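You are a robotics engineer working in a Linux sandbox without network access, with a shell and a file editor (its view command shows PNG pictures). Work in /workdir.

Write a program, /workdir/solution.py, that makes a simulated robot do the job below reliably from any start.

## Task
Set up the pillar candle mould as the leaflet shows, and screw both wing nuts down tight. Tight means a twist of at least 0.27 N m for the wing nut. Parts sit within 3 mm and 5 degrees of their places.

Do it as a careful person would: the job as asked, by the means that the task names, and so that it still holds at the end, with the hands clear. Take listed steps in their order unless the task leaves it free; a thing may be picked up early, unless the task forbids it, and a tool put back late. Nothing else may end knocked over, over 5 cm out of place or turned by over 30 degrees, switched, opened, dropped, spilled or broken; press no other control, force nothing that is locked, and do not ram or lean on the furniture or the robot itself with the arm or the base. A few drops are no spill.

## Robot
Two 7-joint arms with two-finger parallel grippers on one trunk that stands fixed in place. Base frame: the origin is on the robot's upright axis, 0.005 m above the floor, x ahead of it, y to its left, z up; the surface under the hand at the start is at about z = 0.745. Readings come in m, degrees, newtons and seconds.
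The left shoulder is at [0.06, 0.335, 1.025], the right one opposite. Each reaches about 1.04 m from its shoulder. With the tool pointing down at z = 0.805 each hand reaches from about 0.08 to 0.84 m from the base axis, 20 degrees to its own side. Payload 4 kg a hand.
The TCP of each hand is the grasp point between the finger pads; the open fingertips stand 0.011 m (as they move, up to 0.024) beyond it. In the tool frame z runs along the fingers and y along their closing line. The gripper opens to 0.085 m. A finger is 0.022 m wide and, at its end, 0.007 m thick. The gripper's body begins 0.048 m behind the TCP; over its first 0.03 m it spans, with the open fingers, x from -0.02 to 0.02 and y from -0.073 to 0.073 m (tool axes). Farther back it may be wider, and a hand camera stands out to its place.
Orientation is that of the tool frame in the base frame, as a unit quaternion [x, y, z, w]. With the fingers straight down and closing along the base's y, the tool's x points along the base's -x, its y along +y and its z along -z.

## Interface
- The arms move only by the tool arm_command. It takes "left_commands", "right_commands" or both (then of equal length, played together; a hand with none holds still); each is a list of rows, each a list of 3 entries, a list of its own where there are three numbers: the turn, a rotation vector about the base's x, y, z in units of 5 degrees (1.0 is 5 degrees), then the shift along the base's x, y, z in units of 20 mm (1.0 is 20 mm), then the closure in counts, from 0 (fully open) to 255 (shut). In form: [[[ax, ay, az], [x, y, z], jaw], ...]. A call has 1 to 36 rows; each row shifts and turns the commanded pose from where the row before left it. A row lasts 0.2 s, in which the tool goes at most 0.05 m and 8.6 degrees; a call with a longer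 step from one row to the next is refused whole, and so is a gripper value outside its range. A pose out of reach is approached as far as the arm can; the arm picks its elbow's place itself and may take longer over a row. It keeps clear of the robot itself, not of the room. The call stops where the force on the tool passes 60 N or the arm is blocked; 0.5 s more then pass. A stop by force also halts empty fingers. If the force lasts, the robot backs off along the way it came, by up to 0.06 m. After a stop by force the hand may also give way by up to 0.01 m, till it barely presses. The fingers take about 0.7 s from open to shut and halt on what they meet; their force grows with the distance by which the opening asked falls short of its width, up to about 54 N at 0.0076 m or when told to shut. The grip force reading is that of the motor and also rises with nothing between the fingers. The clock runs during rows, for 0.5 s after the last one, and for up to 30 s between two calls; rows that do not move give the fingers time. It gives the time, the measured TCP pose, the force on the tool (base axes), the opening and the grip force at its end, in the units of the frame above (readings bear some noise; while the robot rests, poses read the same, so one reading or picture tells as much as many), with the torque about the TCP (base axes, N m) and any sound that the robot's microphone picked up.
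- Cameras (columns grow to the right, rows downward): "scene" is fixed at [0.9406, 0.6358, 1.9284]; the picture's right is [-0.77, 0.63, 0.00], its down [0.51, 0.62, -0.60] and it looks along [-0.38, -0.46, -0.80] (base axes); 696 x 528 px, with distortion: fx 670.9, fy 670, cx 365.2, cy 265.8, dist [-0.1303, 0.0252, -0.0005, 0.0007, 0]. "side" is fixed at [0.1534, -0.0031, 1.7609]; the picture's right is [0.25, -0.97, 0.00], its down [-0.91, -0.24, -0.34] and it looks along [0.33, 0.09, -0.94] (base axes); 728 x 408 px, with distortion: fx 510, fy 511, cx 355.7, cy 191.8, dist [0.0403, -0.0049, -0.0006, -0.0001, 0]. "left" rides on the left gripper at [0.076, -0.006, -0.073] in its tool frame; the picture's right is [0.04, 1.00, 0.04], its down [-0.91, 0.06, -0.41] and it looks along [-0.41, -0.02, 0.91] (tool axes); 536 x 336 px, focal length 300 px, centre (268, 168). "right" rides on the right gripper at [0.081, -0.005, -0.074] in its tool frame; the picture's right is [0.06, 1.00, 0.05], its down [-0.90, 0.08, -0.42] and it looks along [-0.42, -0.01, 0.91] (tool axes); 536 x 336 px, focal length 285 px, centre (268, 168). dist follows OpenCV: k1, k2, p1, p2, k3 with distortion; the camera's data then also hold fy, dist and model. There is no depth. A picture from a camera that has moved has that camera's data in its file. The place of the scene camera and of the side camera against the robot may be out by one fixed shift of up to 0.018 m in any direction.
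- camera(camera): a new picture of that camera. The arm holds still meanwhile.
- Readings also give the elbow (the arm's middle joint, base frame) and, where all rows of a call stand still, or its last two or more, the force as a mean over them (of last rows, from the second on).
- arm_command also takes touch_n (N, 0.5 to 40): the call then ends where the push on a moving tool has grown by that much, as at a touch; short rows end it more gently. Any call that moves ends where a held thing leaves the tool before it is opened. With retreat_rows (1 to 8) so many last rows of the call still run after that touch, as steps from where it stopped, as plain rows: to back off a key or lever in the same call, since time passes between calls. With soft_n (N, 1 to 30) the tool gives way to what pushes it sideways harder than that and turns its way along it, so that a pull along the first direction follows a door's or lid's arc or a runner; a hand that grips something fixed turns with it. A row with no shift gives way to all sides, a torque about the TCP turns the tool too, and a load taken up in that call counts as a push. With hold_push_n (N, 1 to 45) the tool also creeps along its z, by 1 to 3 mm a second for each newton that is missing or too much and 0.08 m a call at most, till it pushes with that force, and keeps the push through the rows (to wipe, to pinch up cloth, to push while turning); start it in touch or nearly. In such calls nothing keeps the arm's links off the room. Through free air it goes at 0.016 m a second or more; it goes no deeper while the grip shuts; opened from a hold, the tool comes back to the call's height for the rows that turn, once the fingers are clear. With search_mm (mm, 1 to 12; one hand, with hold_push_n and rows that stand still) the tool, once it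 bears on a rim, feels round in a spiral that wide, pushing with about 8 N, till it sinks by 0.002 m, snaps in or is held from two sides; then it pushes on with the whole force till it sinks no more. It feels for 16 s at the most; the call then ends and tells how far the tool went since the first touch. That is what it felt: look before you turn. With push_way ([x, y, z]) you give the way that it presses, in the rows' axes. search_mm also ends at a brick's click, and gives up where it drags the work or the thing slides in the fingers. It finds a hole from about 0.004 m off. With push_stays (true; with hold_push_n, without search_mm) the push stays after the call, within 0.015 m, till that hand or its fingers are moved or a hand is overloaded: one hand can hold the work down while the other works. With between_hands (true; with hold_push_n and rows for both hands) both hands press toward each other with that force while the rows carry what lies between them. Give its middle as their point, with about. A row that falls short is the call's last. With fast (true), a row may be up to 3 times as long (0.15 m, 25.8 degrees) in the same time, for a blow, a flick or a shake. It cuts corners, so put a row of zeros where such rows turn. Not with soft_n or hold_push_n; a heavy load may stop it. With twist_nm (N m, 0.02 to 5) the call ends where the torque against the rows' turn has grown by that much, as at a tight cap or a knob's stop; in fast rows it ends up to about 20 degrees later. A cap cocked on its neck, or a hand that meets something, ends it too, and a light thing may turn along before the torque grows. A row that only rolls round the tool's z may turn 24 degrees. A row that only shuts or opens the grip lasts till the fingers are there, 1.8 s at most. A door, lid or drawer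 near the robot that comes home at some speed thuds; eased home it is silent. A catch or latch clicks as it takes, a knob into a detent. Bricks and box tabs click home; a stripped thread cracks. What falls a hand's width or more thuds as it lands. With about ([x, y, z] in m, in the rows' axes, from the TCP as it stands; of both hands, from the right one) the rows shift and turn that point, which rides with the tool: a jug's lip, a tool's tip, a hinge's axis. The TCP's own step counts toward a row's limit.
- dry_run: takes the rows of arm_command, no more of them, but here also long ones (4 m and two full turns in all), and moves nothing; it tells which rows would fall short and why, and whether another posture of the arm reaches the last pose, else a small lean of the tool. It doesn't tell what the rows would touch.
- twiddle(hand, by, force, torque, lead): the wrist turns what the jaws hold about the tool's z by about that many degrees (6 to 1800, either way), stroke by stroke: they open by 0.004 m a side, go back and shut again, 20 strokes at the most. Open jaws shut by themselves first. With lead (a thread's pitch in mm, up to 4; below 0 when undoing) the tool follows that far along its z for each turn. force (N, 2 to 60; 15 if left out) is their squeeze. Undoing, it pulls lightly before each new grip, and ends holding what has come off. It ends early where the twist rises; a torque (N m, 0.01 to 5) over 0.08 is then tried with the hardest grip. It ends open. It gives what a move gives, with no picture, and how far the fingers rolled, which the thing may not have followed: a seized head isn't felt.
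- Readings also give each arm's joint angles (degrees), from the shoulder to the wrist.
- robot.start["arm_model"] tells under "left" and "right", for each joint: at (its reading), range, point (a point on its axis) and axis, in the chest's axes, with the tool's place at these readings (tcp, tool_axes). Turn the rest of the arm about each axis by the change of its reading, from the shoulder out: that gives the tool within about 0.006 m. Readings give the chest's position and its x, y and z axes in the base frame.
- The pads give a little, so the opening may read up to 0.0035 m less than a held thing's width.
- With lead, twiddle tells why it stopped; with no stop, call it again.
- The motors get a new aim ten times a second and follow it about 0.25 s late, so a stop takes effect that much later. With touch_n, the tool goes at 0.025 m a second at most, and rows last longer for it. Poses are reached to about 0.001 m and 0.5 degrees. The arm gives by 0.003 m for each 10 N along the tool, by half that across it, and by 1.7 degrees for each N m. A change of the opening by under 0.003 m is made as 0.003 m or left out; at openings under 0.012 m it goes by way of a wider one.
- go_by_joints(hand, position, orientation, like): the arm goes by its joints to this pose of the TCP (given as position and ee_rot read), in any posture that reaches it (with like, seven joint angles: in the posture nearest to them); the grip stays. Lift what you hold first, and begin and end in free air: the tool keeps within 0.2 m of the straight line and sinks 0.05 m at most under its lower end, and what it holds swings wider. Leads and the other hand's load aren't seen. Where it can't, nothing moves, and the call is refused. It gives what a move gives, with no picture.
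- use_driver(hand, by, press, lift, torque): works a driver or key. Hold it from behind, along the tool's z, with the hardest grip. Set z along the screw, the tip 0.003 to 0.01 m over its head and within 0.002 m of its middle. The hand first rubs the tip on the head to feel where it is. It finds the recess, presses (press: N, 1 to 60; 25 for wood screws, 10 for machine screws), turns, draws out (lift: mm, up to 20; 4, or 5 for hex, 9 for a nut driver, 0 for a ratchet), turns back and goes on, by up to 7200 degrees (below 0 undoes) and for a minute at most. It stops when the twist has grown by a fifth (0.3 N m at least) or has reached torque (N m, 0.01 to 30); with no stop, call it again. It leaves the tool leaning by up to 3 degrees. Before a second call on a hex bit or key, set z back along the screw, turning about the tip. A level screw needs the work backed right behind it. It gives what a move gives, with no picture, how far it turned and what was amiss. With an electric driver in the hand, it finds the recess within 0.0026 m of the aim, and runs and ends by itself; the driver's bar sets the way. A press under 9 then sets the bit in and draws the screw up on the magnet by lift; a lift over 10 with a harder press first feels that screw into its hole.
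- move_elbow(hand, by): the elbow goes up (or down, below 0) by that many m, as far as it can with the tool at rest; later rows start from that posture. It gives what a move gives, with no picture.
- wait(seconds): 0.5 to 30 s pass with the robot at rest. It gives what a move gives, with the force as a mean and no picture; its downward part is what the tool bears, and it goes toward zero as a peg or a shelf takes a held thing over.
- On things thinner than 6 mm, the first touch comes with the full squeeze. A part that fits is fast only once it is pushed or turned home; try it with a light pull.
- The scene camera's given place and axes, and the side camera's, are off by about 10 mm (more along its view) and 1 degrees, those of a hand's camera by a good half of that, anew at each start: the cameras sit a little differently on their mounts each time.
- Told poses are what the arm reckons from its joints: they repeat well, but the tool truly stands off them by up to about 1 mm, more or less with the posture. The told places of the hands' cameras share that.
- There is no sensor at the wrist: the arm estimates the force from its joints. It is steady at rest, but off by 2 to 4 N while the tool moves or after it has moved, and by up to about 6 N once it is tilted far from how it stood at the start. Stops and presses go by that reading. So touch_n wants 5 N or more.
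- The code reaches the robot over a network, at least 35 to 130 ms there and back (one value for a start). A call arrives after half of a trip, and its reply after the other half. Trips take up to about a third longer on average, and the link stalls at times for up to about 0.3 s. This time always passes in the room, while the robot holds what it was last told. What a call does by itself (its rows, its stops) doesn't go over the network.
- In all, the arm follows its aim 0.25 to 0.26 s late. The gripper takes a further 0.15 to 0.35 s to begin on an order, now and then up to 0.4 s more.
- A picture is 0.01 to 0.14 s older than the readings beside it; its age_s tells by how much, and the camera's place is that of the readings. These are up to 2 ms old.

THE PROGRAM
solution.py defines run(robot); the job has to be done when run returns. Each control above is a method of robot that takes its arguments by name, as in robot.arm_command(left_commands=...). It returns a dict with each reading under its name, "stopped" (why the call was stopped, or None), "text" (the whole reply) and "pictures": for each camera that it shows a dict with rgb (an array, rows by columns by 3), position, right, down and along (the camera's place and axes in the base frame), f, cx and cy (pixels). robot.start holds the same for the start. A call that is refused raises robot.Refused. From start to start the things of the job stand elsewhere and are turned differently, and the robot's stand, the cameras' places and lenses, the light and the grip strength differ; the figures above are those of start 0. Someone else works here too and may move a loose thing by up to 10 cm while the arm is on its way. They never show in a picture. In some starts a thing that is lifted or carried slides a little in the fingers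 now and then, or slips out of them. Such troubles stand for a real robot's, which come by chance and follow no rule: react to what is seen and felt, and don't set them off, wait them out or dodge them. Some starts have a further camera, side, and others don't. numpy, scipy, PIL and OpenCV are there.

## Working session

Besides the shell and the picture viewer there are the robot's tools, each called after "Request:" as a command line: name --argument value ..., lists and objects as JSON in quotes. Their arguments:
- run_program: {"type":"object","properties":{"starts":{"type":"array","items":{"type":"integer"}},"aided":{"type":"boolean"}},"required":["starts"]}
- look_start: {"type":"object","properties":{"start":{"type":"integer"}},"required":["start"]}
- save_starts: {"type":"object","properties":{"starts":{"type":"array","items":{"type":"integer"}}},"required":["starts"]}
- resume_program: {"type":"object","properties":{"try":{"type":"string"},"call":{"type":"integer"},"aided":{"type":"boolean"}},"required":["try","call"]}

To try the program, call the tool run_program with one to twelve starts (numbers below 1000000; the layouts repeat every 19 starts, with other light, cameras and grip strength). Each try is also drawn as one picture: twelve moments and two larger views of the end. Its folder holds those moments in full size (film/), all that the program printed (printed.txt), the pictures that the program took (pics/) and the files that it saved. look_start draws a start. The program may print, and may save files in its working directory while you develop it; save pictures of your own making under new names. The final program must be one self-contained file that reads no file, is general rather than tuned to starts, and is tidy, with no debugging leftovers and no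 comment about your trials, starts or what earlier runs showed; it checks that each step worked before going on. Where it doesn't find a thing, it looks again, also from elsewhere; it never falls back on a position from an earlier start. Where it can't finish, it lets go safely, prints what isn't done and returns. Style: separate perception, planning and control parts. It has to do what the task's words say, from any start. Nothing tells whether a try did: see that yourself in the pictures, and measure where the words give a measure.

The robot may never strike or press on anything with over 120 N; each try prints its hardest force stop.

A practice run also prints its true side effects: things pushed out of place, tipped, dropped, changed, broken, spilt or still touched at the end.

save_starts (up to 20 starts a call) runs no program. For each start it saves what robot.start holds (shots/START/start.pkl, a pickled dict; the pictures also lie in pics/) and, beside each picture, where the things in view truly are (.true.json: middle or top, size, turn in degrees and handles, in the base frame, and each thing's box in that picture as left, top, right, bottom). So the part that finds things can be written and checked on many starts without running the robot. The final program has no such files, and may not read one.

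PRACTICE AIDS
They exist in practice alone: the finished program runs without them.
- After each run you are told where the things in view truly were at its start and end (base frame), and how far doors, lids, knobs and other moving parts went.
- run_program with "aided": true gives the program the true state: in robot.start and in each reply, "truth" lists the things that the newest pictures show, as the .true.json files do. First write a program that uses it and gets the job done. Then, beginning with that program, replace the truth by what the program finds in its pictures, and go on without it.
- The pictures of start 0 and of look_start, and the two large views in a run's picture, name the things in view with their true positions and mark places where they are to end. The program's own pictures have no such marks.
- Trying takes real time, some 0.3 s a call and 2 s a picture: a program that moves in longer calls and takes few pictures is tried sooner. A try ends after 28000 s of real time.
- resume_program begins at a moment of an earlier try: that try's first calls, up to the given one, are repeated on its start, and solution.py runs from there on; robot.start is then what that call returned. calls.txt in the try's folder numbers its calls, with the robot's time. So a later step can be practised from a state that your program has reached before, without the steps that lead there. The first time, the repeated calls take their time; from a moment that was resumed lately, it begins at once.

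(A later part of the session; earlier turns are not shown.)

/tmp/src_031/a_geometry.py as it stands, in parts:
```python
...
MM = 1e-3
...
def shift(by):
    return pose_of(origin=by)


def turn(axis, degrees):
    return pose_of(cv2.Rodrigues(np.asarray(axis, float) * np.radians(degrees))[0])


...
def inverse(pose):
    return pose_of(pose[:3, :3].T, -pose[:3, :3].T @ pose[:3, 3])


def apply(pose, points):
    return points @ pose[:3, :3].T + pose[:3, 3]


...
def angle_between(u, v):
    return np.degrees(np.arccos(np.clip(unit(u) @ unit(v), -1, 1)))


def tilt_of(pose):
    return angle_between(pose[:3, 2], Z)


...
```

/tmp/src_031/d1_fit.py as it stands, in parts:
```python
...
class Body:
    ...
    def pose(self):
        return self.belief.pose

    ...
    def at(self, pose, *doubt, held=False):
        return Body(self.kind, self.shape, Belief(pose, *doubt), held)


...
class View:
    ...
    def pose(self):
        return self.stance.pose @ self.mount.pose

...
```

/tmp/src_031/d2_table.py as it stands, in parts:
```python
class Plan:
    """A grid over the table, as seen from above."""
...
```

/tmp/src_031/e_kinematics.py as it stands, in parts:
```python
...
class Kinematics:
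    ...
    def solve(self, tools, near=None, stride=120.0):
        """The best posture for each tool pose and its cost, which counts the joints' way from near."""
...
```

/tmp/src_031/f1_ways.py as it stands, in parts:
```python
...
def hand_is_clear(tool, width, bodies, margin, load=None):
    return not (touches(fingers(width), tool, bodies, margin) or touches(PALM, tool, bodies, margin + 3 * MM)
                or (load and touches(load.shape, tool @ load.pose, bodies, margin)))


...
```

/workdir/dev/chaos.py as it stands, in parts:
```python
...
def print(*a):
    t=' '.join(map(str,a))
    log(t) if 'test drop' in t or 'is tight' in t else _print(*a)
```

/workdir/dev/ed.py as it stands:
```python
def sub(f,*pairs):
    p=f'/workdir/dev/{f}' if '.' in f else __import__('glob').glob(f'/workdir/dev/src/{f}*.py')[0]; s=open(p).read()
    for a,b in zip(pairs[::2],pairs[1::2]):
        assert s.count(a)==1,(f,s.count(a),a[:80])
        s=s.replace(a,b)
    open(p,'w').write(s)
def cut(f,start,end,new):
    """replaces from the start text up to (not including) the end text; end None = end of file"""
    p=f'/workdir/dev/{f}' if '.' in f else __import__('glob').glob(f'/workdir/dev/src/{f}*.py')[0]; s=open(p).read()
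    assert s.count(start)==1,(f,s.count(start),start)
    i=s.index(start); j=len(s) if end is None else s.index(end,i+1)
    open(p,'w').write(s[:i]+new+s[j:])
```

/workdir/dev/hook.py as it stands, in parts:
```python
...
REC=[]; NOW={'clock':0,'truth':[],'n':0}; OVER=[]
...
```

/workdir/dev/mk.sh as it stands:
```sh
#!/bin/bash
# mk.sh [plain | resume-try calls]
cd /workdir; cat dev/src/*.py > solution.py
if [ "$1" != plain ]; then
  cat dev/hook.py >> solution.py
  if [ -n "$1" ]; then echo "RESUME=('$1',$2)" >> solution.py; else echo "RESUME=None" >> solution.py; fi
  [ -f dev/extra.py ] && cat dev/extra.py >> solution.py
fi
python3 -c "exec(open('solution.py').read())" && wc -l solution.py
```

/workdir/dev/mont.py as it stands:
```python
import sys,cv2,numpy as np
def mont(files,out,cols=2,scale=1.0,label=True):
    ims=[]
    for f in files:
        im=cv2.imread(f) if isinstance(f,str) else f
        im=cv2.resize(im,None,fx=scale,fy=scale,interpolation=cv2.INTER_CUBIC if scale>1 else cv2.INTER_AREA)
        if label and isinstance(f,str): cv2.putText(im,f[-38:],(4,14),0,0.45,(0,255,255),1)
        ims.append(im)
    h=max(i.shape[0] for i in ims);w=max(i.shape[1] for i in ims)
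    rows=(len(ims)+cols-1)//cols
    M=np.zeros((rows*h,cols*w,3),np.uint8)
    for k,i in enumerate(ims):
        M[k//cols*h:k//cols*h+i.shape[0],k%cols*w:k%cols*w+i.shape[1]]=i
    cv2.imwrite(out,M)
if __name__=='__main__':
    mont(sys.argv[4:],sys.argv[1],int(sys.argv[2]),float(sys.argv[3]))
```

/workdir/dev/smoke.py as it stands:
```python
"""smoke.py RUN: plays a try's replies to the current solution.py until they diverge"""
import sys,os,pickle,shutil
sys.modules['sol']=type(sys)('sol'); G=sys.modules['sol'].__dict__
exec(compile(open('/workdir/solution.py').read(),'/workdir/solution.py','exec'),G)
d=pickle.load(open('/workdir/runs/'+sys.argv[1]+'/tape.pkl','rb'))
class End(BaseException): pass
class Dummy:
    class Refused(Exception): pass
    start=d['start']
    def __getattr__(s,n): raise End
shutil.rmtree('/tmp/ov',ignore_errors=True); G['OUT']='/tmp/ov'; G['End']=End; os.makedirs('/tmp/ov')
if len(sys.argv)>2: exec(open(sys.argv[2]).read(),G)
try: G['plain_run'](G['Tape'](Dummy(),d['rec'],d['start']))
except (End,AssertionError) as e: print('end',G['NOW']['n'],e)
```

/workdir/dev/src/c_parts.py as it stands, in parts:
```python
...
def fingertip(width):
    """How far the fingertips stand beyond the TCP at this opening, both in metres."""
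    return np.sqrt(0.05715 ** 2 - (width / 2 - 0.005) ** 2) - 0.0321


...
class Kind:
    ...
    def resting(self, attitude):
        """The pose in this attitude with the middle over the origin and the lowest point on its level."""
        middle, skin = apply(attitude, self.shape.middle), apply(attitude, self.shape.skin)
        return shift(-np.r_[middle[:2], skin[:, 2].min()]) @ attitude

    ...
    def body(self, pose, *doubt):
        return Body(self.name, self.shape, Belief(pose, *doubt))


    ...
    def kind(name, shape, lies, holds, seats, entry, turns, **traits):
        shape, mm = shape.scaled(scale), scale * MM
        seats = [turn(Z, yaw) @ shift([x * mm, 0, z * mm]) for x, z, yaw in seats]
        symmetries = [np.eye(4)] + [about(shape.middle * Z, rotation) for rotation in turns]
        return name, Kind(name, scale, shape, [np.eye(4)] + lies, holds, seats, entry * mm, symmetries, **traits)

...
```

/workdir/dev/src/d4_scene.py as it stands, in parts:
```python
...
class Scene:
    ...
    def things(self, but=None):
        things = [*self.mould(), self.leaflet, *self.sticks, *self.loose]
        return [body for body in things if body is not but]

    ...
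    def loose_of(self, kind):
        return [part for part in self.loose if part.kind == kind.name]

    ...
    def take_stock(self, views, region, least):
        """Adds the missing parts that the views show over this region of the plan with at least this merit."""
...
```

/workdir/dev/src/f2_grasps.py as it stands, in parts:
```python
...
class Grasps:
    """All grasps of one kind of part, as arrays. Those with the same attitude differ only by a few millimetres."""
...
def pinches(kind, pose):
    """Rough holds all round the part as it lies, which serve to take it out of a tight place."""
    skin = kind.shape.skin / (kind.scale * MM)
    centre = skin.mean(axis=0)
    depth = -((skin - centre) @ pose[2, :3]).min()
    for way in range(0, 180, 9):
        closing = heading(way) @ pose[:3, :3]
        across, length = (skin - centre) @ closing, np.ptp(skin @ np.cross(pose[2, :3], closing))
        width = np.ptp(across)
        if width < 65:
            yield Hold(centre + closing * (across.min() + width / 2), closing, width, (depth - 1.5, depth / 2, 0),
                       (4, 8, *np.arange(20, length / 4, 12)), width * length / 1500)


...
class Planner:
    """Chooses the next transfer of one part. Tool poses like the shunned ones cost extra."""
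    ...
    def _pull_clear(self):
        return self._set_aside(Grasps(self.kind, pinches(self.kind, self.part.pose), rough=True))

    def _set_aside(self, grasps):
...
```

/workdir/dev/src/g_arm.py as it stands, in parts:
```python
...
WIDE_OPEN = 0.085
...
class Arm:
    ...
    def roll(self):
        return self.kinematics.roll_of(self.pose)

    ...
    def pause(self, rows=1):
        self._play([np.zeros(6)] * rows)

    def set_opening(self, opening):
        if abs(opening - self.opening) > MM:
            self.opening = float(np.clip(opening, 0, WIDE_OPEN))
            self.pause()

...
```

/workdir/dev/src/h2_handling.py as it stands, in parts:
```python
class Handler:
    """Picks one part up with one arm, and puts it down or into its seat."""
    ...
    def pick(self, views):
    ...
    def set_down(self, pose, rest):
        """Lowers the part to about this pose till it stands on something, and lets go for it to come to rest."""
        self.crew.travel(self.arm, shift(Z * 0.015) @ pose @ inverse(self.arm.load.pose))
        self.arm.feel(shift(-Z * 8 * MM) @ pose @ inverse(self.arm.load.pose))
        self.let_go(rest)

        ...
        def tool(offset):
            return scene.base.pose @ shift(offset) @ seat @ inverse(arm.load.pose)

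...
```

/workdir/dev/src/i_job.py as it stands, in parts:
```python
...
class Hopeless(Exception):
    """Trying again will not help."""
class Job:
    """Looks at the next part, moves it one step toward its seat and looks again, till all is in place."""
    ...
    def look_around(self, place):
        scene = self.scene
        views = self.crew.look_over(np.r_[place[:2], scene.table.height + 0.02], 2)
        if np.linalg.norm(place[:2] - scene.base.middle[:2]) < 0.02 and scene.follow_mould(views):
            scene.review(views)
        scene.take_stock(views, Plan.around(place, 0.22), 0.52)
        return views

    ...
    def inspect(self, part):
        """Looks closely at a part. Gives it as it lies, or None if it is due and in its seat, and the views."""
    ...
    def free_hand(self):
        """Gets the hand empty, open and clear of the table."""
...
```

```bash
cd /workdir; P=runs/036_start115/pics; python3 dev/mont.py view/a.png 2 1.0 $P/239_right.png $P/244_right.png $P/279_right.png $P/283_right.png
dev/mk.sh; cat > /tmp/p1.py <<'EOF'
import cloudpickle
EOF
cat > dev/pinch_test.py <<'EOF'
# patch for smoke.py: tries the planner with a nut beside the wooden board
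def _test(job):
    s=job.scene; kind=s.kit['nut']; b=s.table.wood
    s.loose=[]
    # the board's far edge
    best=None
    for q in range(4):
        P=b.pose@turn(Z,90*q)
        if P[0,0]>0.7: best=P; half=np.roll(np.ptp(b.shape.bounds,axis=0)[:2],q)[0]/2
    for li in LIES:
      for gap in GAPS:
        out=[]
        for yaw in range(-90,91,15):
            rest=turn(Z,yaw)@kind.resting(kind.lies[li]); x0=apply(rest,kind.shape.skin)[:,0].min()
            part=kind.body(best@shift([half+gap*MM-x0,0,0])@rest); s.loose=[part]
            T=Planner(s,part,job.crew.arms,[])._pull_clear()
            if T:
                c=T.grasp.tool[:3,1]; tool=part.pose@T.grasp.tool
                tip=apply(tool,Z*fingertip(T.grasp.width))[2]-s.table.height
                out.append(f"{yaw}:th{np.degrees(np.arctan2(abs(c[0]),abs(c[2]))):.0f} l{180-tilt_of(tool):.0f} h{tip/MM:.0f}")
            else: out.append(f'{yaw}:NONE')
        builtins.print('lie',li,'gap',gap,' | '.join(out),flush=True)
    raise End
LIES=[int(x) for x in os.environ.get('LIES','1').split()]; GAPS=[float(x) for x in os.environ.get('GAPS','0.5 3 7').split()]
Job.advance=_test
if os.environ.get('EXCL'):
    _old=pinches
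    def pinches(kind,pose):
        for h in _old(kind,pose):
            if abs(h.closing[0])>float(os.environ['EXCL'])*abs(h.closing[2]): yield h
EOF
export OMP_NUM_THREADS=1 OPENBLAS_NUM_THREADS=1
(python3 dev/smoke.py 035_start100 dev/pinch_test.py > /tmp/o1.txt 2>&1 &  EXCL=0.6 python3 dev/smoke.py 035_start100 dev/pinch_test.py > /tmp/o2.txt 2>&1; wait); cat /tmp/o1.txt /tmp/o2.txt
```

```text
2467 solution.py
lie 1 gap 0.5 -90:th86 l13 h3 | -75:th80 l11 h3 | -60:th57 l15 h3 | -45:th52 l12 h2 | -30:th46 l9 h2 | -15:th21 l10 h1 | 0:th4 l12 h2 | 15:th22 l13 h2 | 30:th28 l10 h3 | 45:th53 l11 h3 | 60:th58 l16 h4 | 75:th73 l12 h3 | 90:th86 l10 h3
lie 1 gap 3.0 -90:th86 l13 h3 | -75:th80 l11 h2 | -60:th66 l8 h1 | -45:th52 l12 h2 | -30:th46 l9 h2 | -15:th21 l10 h1 | 0:th4 l12 h2 | 15:th2 l9 h2 | 30:th28 l10 h2 | 45:th53 l11 h3 | 60:th58 l16 h4 | 75:th81 l12 h3 | 90:th86 l10 h3
lie 1 gap 7.0 -90:th86 l13 h2 | -75:th88 l11 h2 | -60:th74 l9 h1 | -45:th33 l10 h1 | -30:th46 l9 h1 | -15:th21 l10 h1 | 0:th4 l12 h2 | 15:th2 l9 h1 | 30:th28 l10 h1 | 45:th53 l11 h2 | 60:th58 l16 h3 | 75:th81 l12 h2 | 90:th86 l10 h2
end 52 
lie 1 gap 0.5 -90:th86 l13 h3 | -75:th80 l11 h3 | -60:th57 l15 h3 | -45:th52 l12 h2 | -30:th46 l9 h2 | -15:th40 l13 h3 | 0:th33 l17 h9 | 15:th31 l12 h3 | 30:th37 l16 h4 | 45:th53 l11 h3 | 60:th58 l16 h4 | 75:th73 l12 h3 | 90:th86 l10 h3
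lie 1 gap 3.0 -90:th86 l13 h3 | -75:th80 l11 h2 | -60:th66 l8 h1 | -45:th52 l12 h2 | -30:th46 l9 h2 | -15:th40 l13 h3 | 0:th33 l17 h4 | 15:th31 l12 h3 | 30:th37 l16 h3 | 45:th53 l11 h3 | 60:th58 l16 h4 | 75:th81 l12 h3 | 90:th86 l10 h3
lie 1 gap 7.0 -90:th86 l13 h2 | -75:th88 l11 h2 | -60:th74 l9 h1 | -45:th33 l10 h1 | -30:th46 l9 h1 | -15:th40 l13 h2 | 0:th33 l17 h4 | 15:th31 l12 h2 | 30:th37 l8 h1 | 45:th53 l11 h2 | 60:th58 l16 h3 | 75:th81 l12 h2 | 90:th86 l10 h2
end 52 
```

View /workdir/view/a.png

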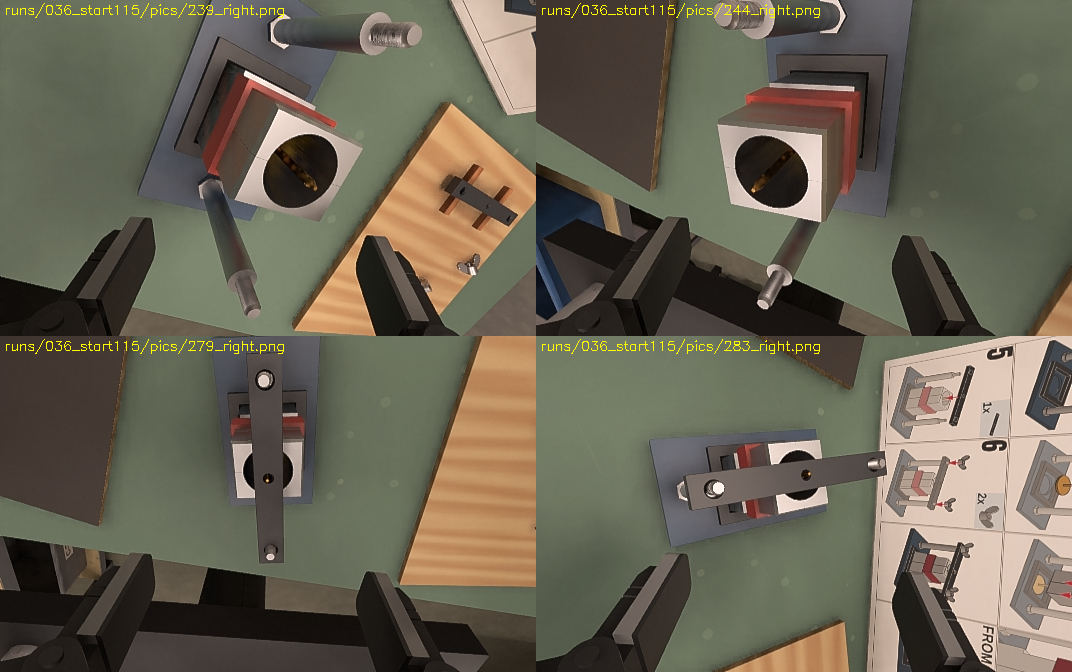

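```bash
cd /workdir/dev; cat > /tmp/e.py <<'EOF'
from ed import *
sub('f2','''    """Rough holds all round the part as it lies, which serve to take it out of a tight place."""
''','''    """Rough holds all round the part as it lies, which serve to take it out of a tight place.

    A pad that closes along a nut's axis may jam between the wings, so such a hold is the last resort.
    """
''','''        width = np.ptp(across)
''','''        width, may_jam = np.ptp(across), kind.screwed and abs(closing[0]) < 0.6 * abs(closing[2])
''','''width * length / 1500)''','''width * length / 1500 + 30 * may_jam)''')
EOF
PYTHONPATH=. python3 /tmp/e.py; cd ..; dev/mk.sh
```

```text
2470 solution.py
```

Request:
run_program --starts '[118,37,42,75,94,69]' --aided true

```text
start 118: the program ran to its end; ended at 1029 s after 691 calls; force stops 0; side effects: none; picture: runs/037_start118/film.png
truly, at the start (base frame, m): mould base middle [0.464, -0.015, 0.824], turned -151.0 degrees; wick pin middle [0.542, 0.374, 0.829], turned -9.0 degrees; mould half middle [0.417, 0.239, 0.819], turned 13.0 degrees; mould half middle [0.432, 0.408, 0.819], turned 145.0 degrees; clamp band middle [0.441, -0.267, 0.78], turned 76.0 degrees; top bar middle [0.559, -0.299, 0.78], turned -157.0 degrees; wing nut middle [0.362, -0.29, 0.775], turned 82.0 degrees; wing nut middle [0.603, -0.342, 0.772], turned 21.0 degrees; mould clamp board middle [0.48, -0.267, 0.767], turned -105.0 degrees; mould half board middle [0.519, 0.282, 0.763], turned -94.0 degrees
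truly, at the end (base frame, m): mould base middle [0.462, -0.018, 0.824], turned -151.0 degrees; wick pin middle [0.462, -0.017, 0.826], turned -71.0 degrees; mould half middle [0.475, -0.011, 0.821], turned 29.0 degrees; mould half middle [0.45, -0.025, 0.821], turned -151.0 degrees; clamp band middle [0.463, -0.018, 0.827], turned 29.0 degrees; top bar middle [0.462, -0.018, 0.877], turned -151.0 degrees; wing nut middle [0.518, 0.013, 0.893], turned -61.0 degrees; wing nut middle [0.407, -0.049, 0.893], turned 122.0 degrees; mould clamp board middle [0.48, -0.267, 0.767], turned -105.0 degrees
#441 A wing nut is tight.
#455 Setback: the nut is not where it was thought to be.
#687 A wing nut is tight.
#691 The mould is set up and both wing nuts are tight.

start 37: the program ran to its end; ended at 1029 s after 649 calls; force stops 0; side effects: none; picture: runs/037_start37/film.png
truly, at the start (base frame, m): mould base middle [0.525, -0.014, 0.81], turned 53.0 degrees; wick pin middle [0.403, 0.179, 0.816], turned -38.0 degrees; mould half middle [0.438, 0.329, 0.807], turned 116.0 degrees; mould half middle [0.565, 0.189, 0.807], turned -168.0 degrees; clamp band middle [0.445, -0.448, 0.767], turned -23.0 degrees; top bar middle [0.645, -0.313, 0.774], turned -91.0 degrees; wing nut middle [0.521, -0.445, 0.757], turned -87.0 degrees; wing nut middle [0.549, -0.333, 0.766], turned -171.0 degrees; mould clamp board middle [0.559, -0.311, 0.759], turned -91.0 degrees; mould half board middle [0.5, 0.29, 0.754], turned -92.0 degrees; mould leaflet middle [0.815, -0.025, 0.881], turned -84.0 degrees
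truly, at the end (base frame, m): mould base middle [0.525, -0.013, 0.81], turned 53.0 degrees; wick pin middle [0.525, -0.013, 0.812], turned -45.0 degrees; mould half middle [0.517, -0.024, 0.807], turned -127.0 degrees; mould half middle [0.533, -0.003, 0.807], turned 53.0 degrees; clamp band middle [0.526, -0.013, 0.813], turned 53.0 degrees; top bar middle [0.525, -0.014, 0.859], turned -127.0 degrees; wing nut middle [0.56, 0.033, 0.874], turned -95.0 degrees; wing nut middle [0.49, -0.06, 0.874], turned -99.0 degrees
#171 Setback: the band is not where it was thought to be.
#427 A wing nut is tight.
#451 Setback: the nut is sliding out of the fingers.
#644 A wing nut is tight.
#649 The mould is set up and both wing nuts are tight.

start 42: the program ran to its end; ended at 1057 s after 710 calls; force stops 0; side effects: none; picture: runs/037_start42/film.png
truly, at the start (base frame, m): mould base middle [0.464, -0.015, 0.824], turned -151.0 degrees; wick pin middle [0.542, 0.374, 0.829], turned -9.0 degrees; mould half middle [0.417, 0.239, 0.819], turned 13.0 degrees; mould half middle [0.432, 0.408, 0.819], turned 145.0 degrees; clamp band middle [0.441, -0.267, 0.78], turned 76.0 degrees; top bar middle [0.559, -0.299, 0.78], turned -157.0 degrees; wing nut middle [0.362, -0.29, 0.775], turned 82.0 degrees; wing nut middle [0.605, -0.342, 0.77], turned 15.0 degrees; mould clamp board middle [0.48, -0.267, 0.767], turned -105.0 degrees; mould half board middle [0.519, 0.282, 0.763], turned -94.0 degrees
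truly, at the end (base frame, m): mould base middle [0.465, -0.016, 0.824], turned -152.0 degrees; wick pin middle [0.466, -0.016, 0.826], turned -71.0 degrees; mould half middle [0.478, -0.009, 0.821], turned 28.0 degrees; mould half middle [0.453, -0.022, 0.821], turned -152.0 degrees; clamp band middle [0.466, -0.015, 0.827], turned 28.0 degrees; top bar middle [0.466, -0.016, 0.877], turned -152.0 degrees; wing nut middle [0.521, 0.014, 0.893], turned -67.0 degrees; wing nut middle [0.409, -0.046, 0.893], turned -59.0 degrees; mould clamp board middle [0.48, -0.267, 0.767], turned -105.0 degrees
#439 A wing nut is tight.
#706 A wing nut is tight.
#710 The mould is set up and both wing nuts are tight.

start 75: the program ran to its end; ended at 985 s after 681 calls; force stops 0; side effects: none; picture: runs/037_start75/film.png
truly, at the start (base frame, m): mould base middle [0.525, -0.014, 0.81], turned 53.0 degrees; wick pin middle [0.403, 0.179, 0.816], turned -38.0 degrees; mould half middle [0.438, 0.329, 0.807], turned 116.0 degrees; mould half middle [0.565, 0.189, 0.807], turned -168.0 degrees; clamp band middle [0.445, -0.448, 0.767], turned -23.0 degrees; top bar middle [0.645, -0.313, 0.774], turned -91.0 degrees; wing nut middle [0.524, -0.455, 0.755], turned -98.0 degrees; wing nut middle [0.549, -0.334, 0.766], turned -171.0 degrees; mould clamp board middle [0.559, -0.311, 0.759], turned -91.0 degrees; mould leaflet middle [0.815, -0.025, 0.881], turned -84.0 degrees; mould half board middle [0.5, 0.29, 0.754], turned -92.0 degrees
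truly, at the end (base frame, m): mould base middle [0.524, -0.014, 0.81], turned 54.0 degrees; wick pin middle [0.523, -0.014, 0.812], turned -32.0 degrees; mould half middle [0.516, -0.025, 0.807], turned -126.0 degrees; mould half middle [0.532, -0.003, 0.807], turned 54.0 degrees; clamp band middle [0.524, -0.014, 0.813], turned 54.0 degrees; top bar middle [0.524, -0.014, 0.859], turned -126.0 degrees; wing nut middle [0.558, 0.033, 0.874], turned 78.0 degrees; wing nut middle [0.489, -0.061, 0.874], turned -108.0 degrees
#142 Setback: the half is sliding out of the fingers.
#455 A wing nut is tight.
#676 A wing nut is tight.
#681 The mould is set up and both wing nuts are tight.

start 94: the program ran to its end; ended at 1031 s after 693 calls; force stops 0; side effects: none; picture: runs/037_start94/film.png
truly, at the start (base frame, m): mould base middle [0.525, -0.014, 0.81], turned 53.0 degrees; wick pin middle [0.403, 0.179, 0.816], turned -38.0 degrees; mould half middle [0.438, 0.329, 0.807], turned 116.0 degrees; mould half middle [0.565, 0.189, 0.807], turned -168.0 degrees; clamp band middle [0.445, -0.448, 0.767], turned -23.0 degrees; top bar middle [0.645, -0.313, 0.774], turned -91.0 degrees; wing nut middle [0.52, -0.444, 0.757], turned -85.0 degrees; wing nut middle [0.549, -0.333, 0.766], turned -171.0 degrees; mould clamp board middle [0.559, -0.311, 0.759], turned -91.0 degrees; mould leaflet middle [0.815, -0.025, 0.881], turned -84.0 degrees; mould half board middle [0.5, 0.29, 0.754], turned -92.0 degrees
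truly, at the end (base frame, m): mould base middle [0.524, -0.018, 0.81], turned 51.0 degrees; wick pin middle [0.524, -0.018, 0.812], turned -35.0 degrees; mould half middle [0.516, -0.028, 0.807], turned -129.0 degrees; mould half middle [0.533, -0.007, 0.807], turned 52.0 degrees; clamp band middle [0.524, -0.018, 0.813], turned 52.0 degrees; top bar middle [0.524, -0.018, 0.859], turned -129.0 degrees; wing nut middle [0.561, 0.028, 0.874], turned -99.0 degrees; wing nut middle [0.488, -0.063, 0.874], turned -102.0 degrees
#452 A wing nut is tight.
#476 Setback: the nut is sliding out of the fingers.
#493 Setback: the nut is not where it was thought to be.
#688 A wing nut is tight.
#693 The mould is set up and both wing nuts are tight.

start 69: the program ran to its end; ended at 938 s after 617 calls; force stops 0; side effects: none; picture: runs/037_start69/film.png
truly, at the start (base frame, m): mould base middle [0.581, -0.038, 0.82], turned 15.0 degrees; wick pin middle [0.659, 0.268, 0.825], turned 163.0 degrees; mould half middle [0.563, 0.327, 0.816], turned -63.0 degrees; mould half middle [0.531, 0.268, 0.816], turned 14.0 degrees; clamp band middle [0.558, -0.218, 0.78], turned 127.0 degrees; top bar middle [0.632, -0.333, 0.779], turned -39.0 degrees; wing nut middle [0.437, -0.416, 0.776], turned -11.0 degrees; wing nut middle [0.458, -0.221, 0.775], turned -17.0 degrees; mould clamp board middle [0.567, -0.323, 0.768], turned -98.0 degrees; mould half board middle [0.654, 0.272, 0.764], turned -98.0 degrees
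truly, at the end (base frame, m): mould base middle [0.578, -0.04, 0.82], turned 14.0 degrees; wick pin middle [0.578, -0.04, 0.821], turned 118.0 degrees; mould half middle [0.566, -0.043, 0.817], turned -166.0 degrees; mould half middle [0.591, -0.037, 0.817], turned 14.0 degrees; clamp band middle [0.579, -0.04, 0.822], turned -166.0 degrees; top bar middle [0.579, -0.04, 0.868], turned 14.0 degrees; wing nut middle [0.635, -0.026, 0.883], turned -31.0 degrees; wing nut middle [0.522, -0.054, 0.883], turned -28.0 degrees
#409 A wing nut is tight.
#612 A wing nut is tight.
#617 The mould is set up and both wing nuts are tight.
```

```bash
cd /workdir; for s in 118 37 42 75 94; do echo "== $s"; grep -B1 -A7 "plan .* rough" runs/037_start$s/ov/log.txt | cut -c1-130; done; ls runs/037_start37/ov | awk -F_ '$1>=435 && $1<=465' | tr '\n' ' '; ls runs/037_start94/ov | awk -F_ '$1>=460 && $1<=500' | tr '\n' ' '
```

```text
== 118
#468 700s relocate nut 0.67 2 moved [0.1 -0.3 -1.3] err [0.3 -0.7 1.4] t97/97
#468 700s plan right rough w32.6 lean 1>1 seat None to [664.3 -352.9 766.8] t97 5s
#474 716s confirm True 0.76 [0.3 0.2 0.1] err [0.6 -0.5 1.5] t97/97
#479 722s pick w32.3 [-0.1 -0.7 0.6]
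#483 725s load nut 0.81 [0.1 0.2 0.] [0.2 -0. 0.3] err [0.5 -0.9 0.8] t97/98
#485 728s feel True [0.4 -0.6 8.2] f [0.6 0.1 0.3]
#495 740s relocate nut 0.68 2 moved [-0.7 -0.6 -0.6] err [0.3 -0.6 0.8] t98/97
#495 740s plan right w39.8 lean 38>34 seat None to [661.1 -362. 762.] t26 4s
#502 757s confirm True 0.83 [0.2 0.1 0.4] err [0.5 -0.5 1.2] t98/97
== 37
#436 684s relocate nut 0.67 2 moved [-0.4 0.3 2.5] err [0.3 0.4 0.4] t89/88
#436 684s plan right rough w21.8 lean 3>3 seat None to [524.3 -509.5 756.3] t89 5s
#442 699s confirm True 0.74 [-0.1 -0.5 -0.2] err [0.2 -0.1 0.3] t89/88
#447 705s pick w17.5 [0.3 -0.3 0.6]
#451 708s load nut 0.32 [-10.7 0.3 15.1] [0. 0.5 0.] err [5. 10.1 -13.7] t89/98
Setback: the nut is sliding out of the fingers.
#452 712s feel True [0.4 -0.1 25.2] f [0.2 -0.6 3.3]
#462 725s stock []
#468 733s relocate nut 0.71 2 moved [-5.1 -7.1 13.1] err [0.6 1. -0.] t98/97
== 42
#449 673s relocate nut 0.64 2 moved [4.7 0.3 -0.4] err [0.8 -0.2 -1.6] t90/90
#449 673s plan right rough w26.6 lean 3>3 seat None to [671.6 -350.8 765.7] t90 6s
#455 688s confirm True 0.75 [-0.1 0.1 0.6] err [0.7 -0.1 -1.] t90/90
#460 693s pick w21.3 [-0. 0.9 0.2]
#464 697s load nut 0.32 [4. 0.3 1.8] [0.1 17.4 0.5] err [3. 5.8 -0.8] t87/97
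#466 700s feel True [0.1 -0.3 9.7] f [-0.2 -1.4 1.2]
#478 715s relocate nut 0.70 2 moved [-1.2 -7.3 -2.] err [0.8 -0.3 -0.4] t97/97
#478 715s plan right w39.9 lean 30>42 seat None to [667.1 -368. 760.5] t26 4s
#484 728s confirm True 0.80 [-0.3 -0.1 -0.] err [0.5 -0.5 -0.4] t98/97
== 75
#465 675s relocate nut 0.61 2 moved [0.8 -0.1 -1.8] err [-0.8 -0.3 -0.4] t97/97
#465 675s plan right rough w30.4 lean 2>2 seat None to [528.2 -505.5 755.9] t97 5s
#471 688s confirm True 0.73 [-0.2 -0. 0.4] err [-1. -0.3 0.] t96/97
#476 693s pick w30.0 [0.2 -0.8 1.2]
#480 696s load nut 0.75 [0.1 0.1 0.9] [0. 0.2 -1.] err [-1.5 -0.3 0.2] t96/98
#482 699s feel True [0.1 0.1 8.2] f [-1.4 -0.9 -0.6]
#492 710s relocate nut 0.71 2 moved [-0.2 -0.4 0.1] err [-1.2 -0.4 -0.2] t96/97
#492 710s plan right w36.9 lean 29>42 seat None to [495.9 -533.7 751.5] t26 3s
#498 721s confirm True 0.77 [-0. 0.8 -0.1] err [-1.3 0.4 -0.3] t97/97
== 94
#461 672s relocate nut 0.63 2 moved [-0.2 0. 1.4] err [0.5 -0.1 -0.3] t90/90
#461 672s plan right rough w22.5 lean 3>3 seat None to [530.3 -503.1 757.7] t90 6s
#467 685s confirm True 0.57 [0.1 0.4 0.1] err [0.5 0.2 -0.2] t90/90
#472 691s pick w15.6 [0.4 0.1 0.1]
#476 694s load nut 0.27 [-9. -0.1 20.6] [-0. 9.7 -0.2] err [6.6 -10.1 -21.5] t91/99
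Setback: the nut is sliding out of the fingers.
#477 697s feel True [0.2 0.1 25.4] f [-0.7 -2.2 1.]
#487 710s stock []
#493 719s relocate nut 0.16 2 moved [-7.8 6.4 4.2] err [-0.4 -5.9 -14.1] t85/97
0436_069_reloc.jpg 0436_070_reloc.jpg 0442_071_confirm.jpg 0451_072_load.jpg 0461_064_reloc.jpg 0461_065_reloc.jpg 0467_066_confirm.jpg 0476_067_load.jpg 0493_068_reloc.jpg 0493_069_reloc.jpg 
```

```bash
cd /workdir; python3 dev/mont.py view/a.png 4 1.2 runs/037_start37/ov/04{36,42,51}_*.jpg runs/037_start94/ov/04{61,67,76}_*.jpg runs/037_start42/ov/04{49,55,64}_*.jpg
```

```text
(no output)
```

View /workdir/view/a.png

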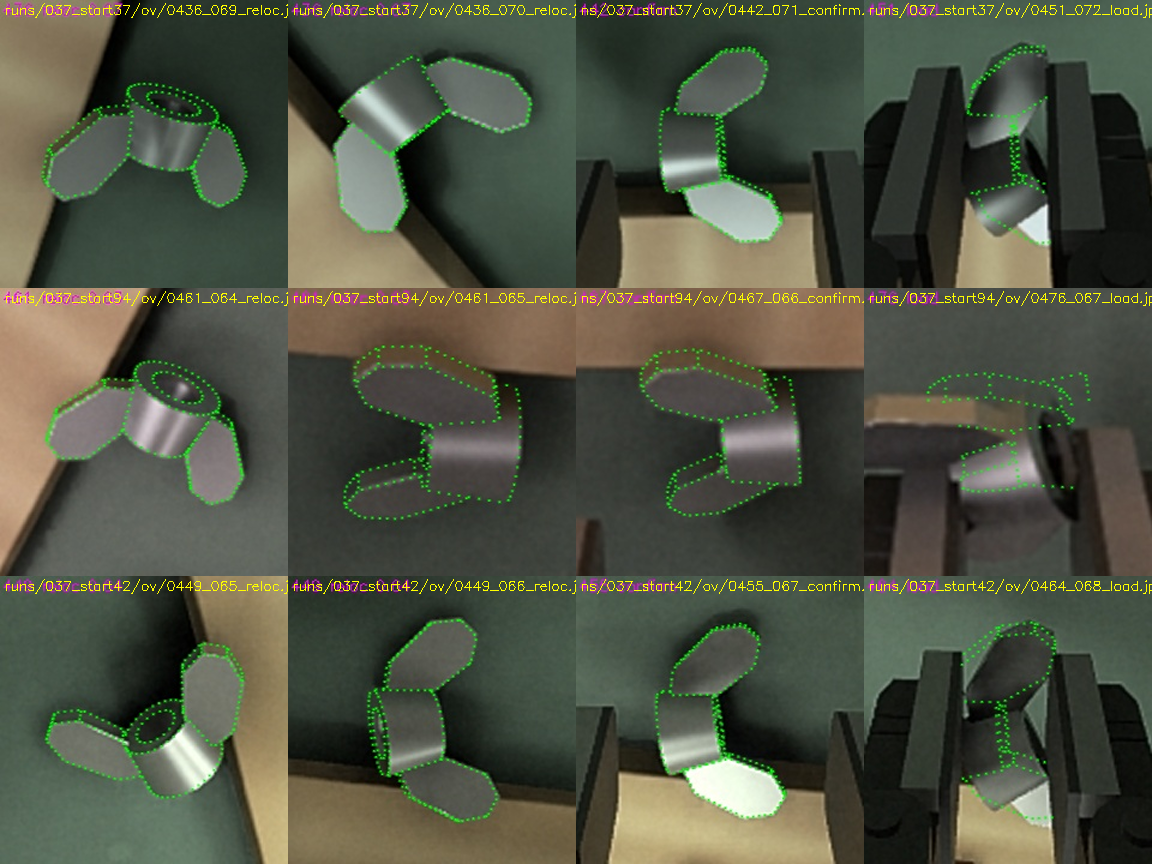

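```bash
cd /workdir; cat > dev/lean.py <<'EOF'

def _lean_test(job):
    s=job.scene; crew=job.crew; kind=s.kit['nut']; b=s.table.wood; rng=np.random.default_rng(int(abs(s.scale*1e6)))
    job.take_stock(); part=s.loose_of(kind)[0]
    def find(part):
        for _ in range(3):
            try: return job.inspect(part)
            except Lost as e:
                old=list(s.loose); job.look_around(e.place); new=[p for p in s.loose if p not in old and p.kind=='nut']
                if not new: raise Hopeless('nut gone')
                part=new[0]
        raise Hopeless('nut gone')
    res=[]
    try:
      while len(REC)<1000:
        try:
            part,views=find(part)
            T=Planner(s,part,crew.arms,[])._set_aside(Grasps(kind,kind.holds))
            if T:
                for _ in range(200):
                    q=rng.integers(4); P=b.pose@turn(Z,90*q); half=np.roll(np.ptp(b.shape.bounds,axis=0)[:2],q)/2
                    lie=kind.lies[1] if tilt_of(part.pose)>60 else turn(X,60)
                    rest=turn(Z,rng.uniform(-25,25)+180*rng.integers(2))@kind.resting(lie); x0=apply(rest,kind.shape.skin)[:,0].min()
                    pose=P@shift([half[0]-rng.uniform(1,8)*MM-x0,rng.uniform(-1,1)*(half[1]-.03),8*MM])@rest; tool=pose@T.grasp.tool
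                    if (Plan.at(s.table.from_edge,pose[:3,3])>.08 and np.isfinite(T.arm.kinematics.solve([tool])[1][0])
                        and hand_is_clear(tool,.05,s.things(part),.025)): break
                else: raise Hopeless('no spot')
                job.handler=h=Handler(crew,part,T); h.pick(views); h.set_down(pose,shift(-Z*6*MM)@pose); part=s.loose[0]; res.append('.'); continue
            T=Planner(s,part,crew.arms,[])._pull_clear()
            if not T: raise Hopeless('no pinch')
            job.handler=h=Handler(crew,part,T); c=T.grasp.tool[:3,1]
            res.append(f"th{np.degrees(np.arctan2(abs(c[0]),abs(c[2]))):.0f}/r{abs(90-angle_between(part.pose[:3,0],Z)):.0f}/o{abs(apply(inverse(T.grasp.tool),kind.shape.skin.mean(0))[0])/MM:.0f}")
            h.pick(views); res[-1]+=f'/w{T.arm.width/MM:.0f}'
            h.set_down(T.target.pose,T.target.then.pose)
        except Trouble as e:
            res.append('!'+str(e)[4:22]); job.free_hand()
        part=s.loose[0] if part not in s.loose else part
        arm=crew.active; arm.set_opening(6*MM); arm.pause(3)
        if arm.width>9*MM: res.append('JAM'); break
        arm.set_opening(WIDE_OPEN)
    finally: builtins.print(f'scale {s.scale:.3f}',' '.join(res))
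Job.work=_lean_test
Job.undone=lambda s:[]
EOF
cp dev/lean.py dev/extra.py; dev/mk.sh; grep -h " load " runs/03[0157]*/ov/log.txt | python3 -c "
import sys,re,numpy as np
for l in sys.stdin:
    m=re.match(r'#\d+ \d+s load (\w+) ([\d.]+) \[(.*?)\] \[(.*?)\] err \[(.*?)\]',l)
    if not m: continue
    mv=np.array(m[3].split(),float); e=np.array(m[5].split(),float)
    if np.linalg.norm(mv)>4: print(m[1],m[2],'moved %.0f err %.0f'%(np.linalg.norm(mv),np.linalg.norm(e)),end=' | ')
"
```

```text
2513 solution.py
band 0.85 moved 6 err 1 | half 0.65 moved 19 err 4 | half 0.73 moved 5 err 1 | half 0.74 moved 6 err 1 | half 0.69 moved 22 err 1 | half 0.90 moved 6 err 1 | band 0.76 moved 7 err 1 | half 0.85 moved 5 err 0 | half 0.76 moved 9 err 9 | band 0.83 moved 6 err 0 | nut 0.34 moved 9 err 8 | band 0.79 moved 9 err 1 | half 0.86 moved 7 err 1 | nut 0.32 moved 19 err 18 | nut 0.32 moved 4 err 7 | half 0.76 moved 19 err 1 | band 0.72 moved 7 err 2 | nut 0.27 moved 22 err 25 | 
```

Request:
run_program --starts '[118,37,42,94]' --aided true

```text
start 118: the program ran to its end; ended at 506 s after 308 calls; force stops 0; side effects: mould nut is still touched; picture: runs/038_start118/film.png
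truly, at the start (base frame, m): mould base middle [0.464, -0.015, 0.824], turned -151.0 degrees; wick pin middle [0.542, 0.374, 0.829], turned -9.0 degrees; mould half middle [0.417, 0.239, 0.819], turned 13.0 degrees; mould half middle [0.432, 0.408, 0.819], turned 145.0 degrees; clamp band middle [0.441, -0.267, 0.78], turned 76.0 degrees; top bar middle [0.559, -0.299, 0.78], turned -157.0 degrees; wing nut middle [0.362, -0.29, 0.775], turned 82.0 degrees; wing nut middle [0.603, -0.342, 0.772], turned 21.0 degrees; mould clamp board middle [0.48, -0.267, 0.767], turned -105.0 degrees; mould half board middle [0.519, 0.282, 0.763], turned -94.0 degrees
truly, at the end (base frame, m): mould base middle [0.464, -0.015, 0.824], turned -151.0 degrees; wick pin middle [0.542, 0.374, 0.829], turned -9.0 degrees; mould half middle [0.417, 0.239, 0.819], turned 13.0 degrees; mould half middle [0.432, 0.408, 0.819], turned 145.0 degrees; clamp band middle [0.441, -0.268, 0.78], turned 76.0 degrees; top bar middle [0.559, -0.3, 0.78], turned -157.0 degrees; wing nut middle [0.223, -0.293, 1.121], turned -179.0 degrees; wing nut middle [0.628, -0.347, 0.764], turned -10.0 degrees; mould clamp board middle [0.48, -0.269, 0.767], turned -105.0 degrees
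scale 1.022 . th34/r0/o8/w32 . th35/r19/o8/w12 . th34/r0/o4/w20 !nut is sliding out . th33/r1/o4/w20 JAM
#308 The mould is set up and both wing nuts are tight.

start 37: the program ran to its end; ended at 1614 s after 1006 calls; force stops 0; side effects: none; picture: runs/038_start37/film.png
truly, at the start (base frame, m): mould base middle [0.525, -0.014, 0.81], turned 53.0 degrees; wick pin middle [0.403, 0.179, 0.816], turned -38.0 degrees; mould half middle [0.438, 0.329, 0.807], turned 116.0 degrees; mould half middle [0.565, 0.189, 0.807], turned -168.0 degrees; clamp band middle [0.445, -0.448, 0.767], turned -23.0 degrees; top bar middle [0.645, -0.313, 0.774], turned -91.0 degrees; wing nut middle [0.521, -0.445, 0.757], turned -87.0 degrees; wing nut middle [0.549, -0.333, 0.766], turned -171.0 degrees; mould clamp board middle [0.559, -0.311, 0.759], turned -91.0 degrees; mould half board middle [0.5, 0.29, 0.754], turned -92.0 degrees; mould leaflet middle [0.815, -0.025, 0.881], turned -84.0 degrees
truly, at the end (base frame, m): mould base middle [0.525, -0.014, 0.81], turned 53.0 degrees; wick pin middle [0.403, 0.179, 0.816], turned -38.0 degrees; mould half middle [0.438, 0.329, 0.807], turned 116.0 degrees; mould half middle [0.565, 0.189, 0.807], turned -168.0 degrees; clamp band middle [0.44, -0.459, 0.766], turned -14.0 degrees; top bar middle [0.639, -0.323, 0.774], turned -92.0 degrees; wing nut middle [0.517, -0.456, 0.755], turned -73.0 degrees; wing nut middle [0.507, -0.178, 0.755], turned 85.0 degrees
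scale 0.944 . !fingers did not ge !fingers did not ge th40/r0/o8/w30 . th33/r21/o8/w30 !nut is no longer w th31/r0/o0/w29 . th35/r2/o8/w30 . th13/r21/o4/w19 . th34/r0/o8/w30 . th2/r21/o8/w15 . th33/r19/o0/w11 . !fingers did not ge th34/r0/o4/w16 . th35/r1/o8/w15 !nut is sliding out . th1/r20/o4/w19 . th32/r20/o8/w29 . th36/r0/o8/w30 . th34/r0/o4/w30 .
#1006 The mould is set up and both wing nuts are tight.

start 42: the program ran to its end; ended at 1229 s after 813 calls; force stops 1, the hardest at 60 N; side effects: none; picture: runs/038_start42/film.png
truly, at the start (base frame, m): mould base middle [0.464, -0.015, 0.824], turned -151.0 degrees; wick pin middle [0.542, 0.374, 0.829], turned -9.0 degrees; mould half middle [0.417, 0.239, 0.819], turned 13.0 degrees; mould half middle [0.432, 0.408, 0.819], turned 145.0 degrees; clamp band middle [0.441, -0.267, 0.78], turned 76.0 degrees; top bar middle [0.559, -0.299, 0.78], turned -157.0 degrees; wing nut middle [0.362, -0.29, 0.775], turned 82.0 degrees; wing nut middle [0.605, -0.342, 0.77], turned 15.0 degrees; mould clamp board middle [0.48, -0.267, 0.767], turned -105.0 degrees; mould half board middle [0.519, 0.282, 0.763], turned -94.0 degrees
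truly, at the end (base frame, m): mould base middle [0.464, -0.015, 0.824], turned -151.0 degrees; wick pin middle [0.542, 0.374, 0.829], turned -9.0 degrees; mould half middle [0.417, 0.239, 0.819], turned 13.0 degrees; mould half middle [0.432, 0.408, 0.819], turned 145.0 degrees; clamp band middle [0.441, -0.267, 0.78], turned 76.0 degrees; top bar middle [0.559, -0.298, 0.78], turned -159.0 degrees; wing nut middle [0.6, -0.388, 0.77], turned 164.0 degrees; wing nut middle [0.61, -0.344, 0.766], turned 11.0 degrees; mould clamp board middle [0.48, -0.267, 0.767], turned -105.0 degrees
scale 1.024 . th35/r0/o8/w18 . th35/r1/o8/w16 . th40/r0/o0/w33 . th31/r18/o4/w32 . th32/r18/o4/w32 . th34/r2/o8/w32 . th31/r0/o4/w17 . th37/r20/o8/w32 . th40/r18/o0/w18 !nut is sliding out !ped in row 1 (left !e is no clear way !e is no clear way . . . .
#810 Giving up: no spot.
#813 The mould is set up and both wing nuts are tight.

start 94: the program ran to its end; ended at 1598 s after 1022 calls; force stops 0; side effects: none; picture: runs/038_start94/film.png
truly, at the start (base frame, m): mould base middle [0.525, -0.014, 0.81], turned 53.0 degrees; wick pin middle [0.403, 0.179, 0.816], turned -38.0 degrees; mould half middle [0.438, 0.329, 0.807], turned 116.0 degrees; mould half middle [0.565, 0.189, 0.807], turned -168.0 degrees; clamp band middle [0.445, -0.448, 0.767], turned -23.0 degrees; top bar middle [0.645, -0.313, 0.774], turned -91.0 degrees; wing nut middle [0.52, -0.444, 0.757], turned -85.0 degrees; wing nut middle [0.549, -0.333, 0.766], turned -171.0 degrees; mould clamp board middle [0.559, -0.311, 0.759], turned -91.0 degrees; mould leaflet middle [0.815, -0.025, 0.881], turned -84.0 degrees; mould half board middle [0.5, 0.29, 0.754], turned -92.0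 degrees
truly, at the end (base frame, m): mould base middle [0.525, -0.014, 0.81], turned 53.0 degrees; wick pin middle [0.403, 0.179, 0.816], turned -38.0 degrees; mould half middle [0.438, 0.329, 0.807], turned 116.0 degrees; mould half middle [0.565, 0.189, 0.807], turned -168.0 degrees; clamp band middle [0.444, -0.465, 0.765], turned -13.0 degrees; top bar middle [0.646, -0.317, 0.774], turned -91.0 degrees; wing nut middle [0.52, -0.454, 0.757], turned -88.0 degrees; wing nut middle [0.524, -0.147, 0.755], turned 60.0 degrees
scale 0.941 . th39/r18/o8/w16 . th9/r24/o8/w16 . th12/r24/o8/w15 . th34/r18/o8/w30 !nut is sliding out th32/r1/o8/w16 !nut is sliding out . th33/r20/o8/w15 !nut is sliding out th71/r24/o8/w33 . th32/r0/o0/w30 . th34/r1/o8/w16 . th33/r1/o4/w16 . th37/r19/o8/w30 . th37/r20/o8/w30 . th40/r0/o8/w15 . th37/r19/o8/w30 . th37/r21/o8/w30 . th38/r1/o8/w15
#1022 The mould is set up and both wing nuts are tight.
```

```bash
cd /workdir; grep -n -B12 -A6 "!! stopped" runs/038_start42/ov/log.txt | cut -c1-260 | head -50; grep -B3 "pick w" runs/038_start37/ov/log.txt | head -24 | cut -c1-150
```

```text
84-#544 811s relocate nut 0.79 2 moved [-1.1 -1.8 -2.] err [0.9 0.2 -0.5] t97/97
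85-#550 826s confirm True 0.78 [-0.4 -0.1 0.5] err [0.5 0.1 0.] t97/97
86-#553 830s pick w40.0 [-0.3 -0.7 0.4]
87-#558 834s load nut 0.83 [-0.3 0.1 -1.] [0.1 0.2 -0.3] err [0.8 0.1 0.6] t106/106
88-#561 839s feel True [0.2 0.2 14.2] f [-0.7 1.7 2.5]
89-#571 850s relocate nut 0.70 2 moved [-6.3 3.7 0.2] err [0.2 -0.2 -0.6] t91/91
90-#578 868s confirm True 0.79 [0.4 -0.3 0.3] err [0.6 -0.5 -0.4] t91/91
91-#583 874s pick w17.5 [-0.6 -0.1 -1.5]
92-#587 878s load nut 0.40 [-7.5 0. 17.7] [0. 22.9 0.] err [-4. -13.7 -16.1] t106/91
93-#588 880s feel True [0.1 -0.3 33.4] f [0. -0.5 2.6]
94-#601 897s relocate nut 0.76 2 moved [8.8 7. 11.9] err [1.2 0.4 -0.5] t97/97
95-#607 911s confirm True 0.82 [-0.4 -0.2 0.6] err [0.8 0.2 0.1] t97/97
96:#612 916s !! stopped:stopped in row 1 (left hand): the force on the tool passed its limit at 60 N (the readings are from after the stop); the commanded pose is now the measured one
97-#612 916s pick w18.9 [3.3 3.9 -10.1]
98-#616 922s !! heard:thud
99-#625 933s relocate nut 0.00 2 moved [0. 0. 0.] err [-32.2 -91.8 -4.9] t97/0
100-#632 941s stock ['nut [597.2 -25.8] t0']
101-#638 948s relocate nut 0.64 2 moved [-0.8 -0.1 0.8] err [0.4 0.2 -0.6] t0/0
102-#644 963s confirm True 0.72 [0.3 -0.1 -0.1] err [0.7 0.1 -0.7] t0/0
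#50 87s stock ['band [445.2 -446.2] t10', 'bar [645.4 -312.1] t12', 'half [564.6 190.1] t0', 'half [437.1 329.8] t0', 'pin [402.3 179.5] t0', 'nut [54
#58 122s relocate nut 0.81 2 moved [-0.3 0.2 1.3] err [0.1 0.3 0.] t113/114
#64 132s confirm True 0.78 [-0.3 -0.2 0.1] err [-0.2 0.2 0.1] t113/114
#69 139s pick w36.8 [-0. 0.8 0.8]
--
#77 152s feel True [0.1 -0.1 11.5] f [0.2 -0.7 1.3]
#87 165s relocate nut 0.68 2 moved [-1.4 0.7 0.5] err [0.4 0.5 0.2] t87/87
#94 181s confirm True 0.81 [0.3 0. -0.5] err [0.6 0.5 -0.3] t88/87
#103 193s pick w85.2 [6.1 35.6 -157.6]
#116 216s relocate nut 0.75 2 moved [-4.5 10.4 -1.9] err [0.1 0.9 -0.2] t97/97
#122 225s confirm True 0.66 [-0.1 0.1 0.3] err [0. 1. 0.] t97/97
#132 238s pick w85.2 [-0.1 19. -162.7]
#141 250s relocate nut 0.76 2 moved [-1.3 -8.2 -0.1] err [-0.2 0.8 -0.1] t97/97
#149 268s confirm True 0.66 [-0. -0.5 -0.2] err [-0.3 0.3 -0.3] t97/97
#154 275s pick w30.4 [-0.4 -0.2 1.6]
--
#160 281s feel True [-0.4 -0.3 7.3] f [-0.5 -1. 0.3]
#173 299s relocate nut 0.76 2 moved [-0.4 0.4 -0.5] err [0.6 0.4 -0.2] t99/97
#179 312s confirm True 0.71 [-0.3 -0.2 -0.] err [0.3 0.2 -0.2] t99/97
#184 318s pick w36.8 [0.1 0. 1.]
--
#192 327s feel True [0.6 -0.1 14.7] f [-0.6 0. 0.1]
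#202 339s relocate nut 0.64 2 moved [-0.3 -3.3 0.8] err [-0.1 0. 0.2] t89/88
#209 358s confirm True 0.69 [-0.1 -0.3 -0.1] err [-0.2 -0.3 0.] t89/88
```

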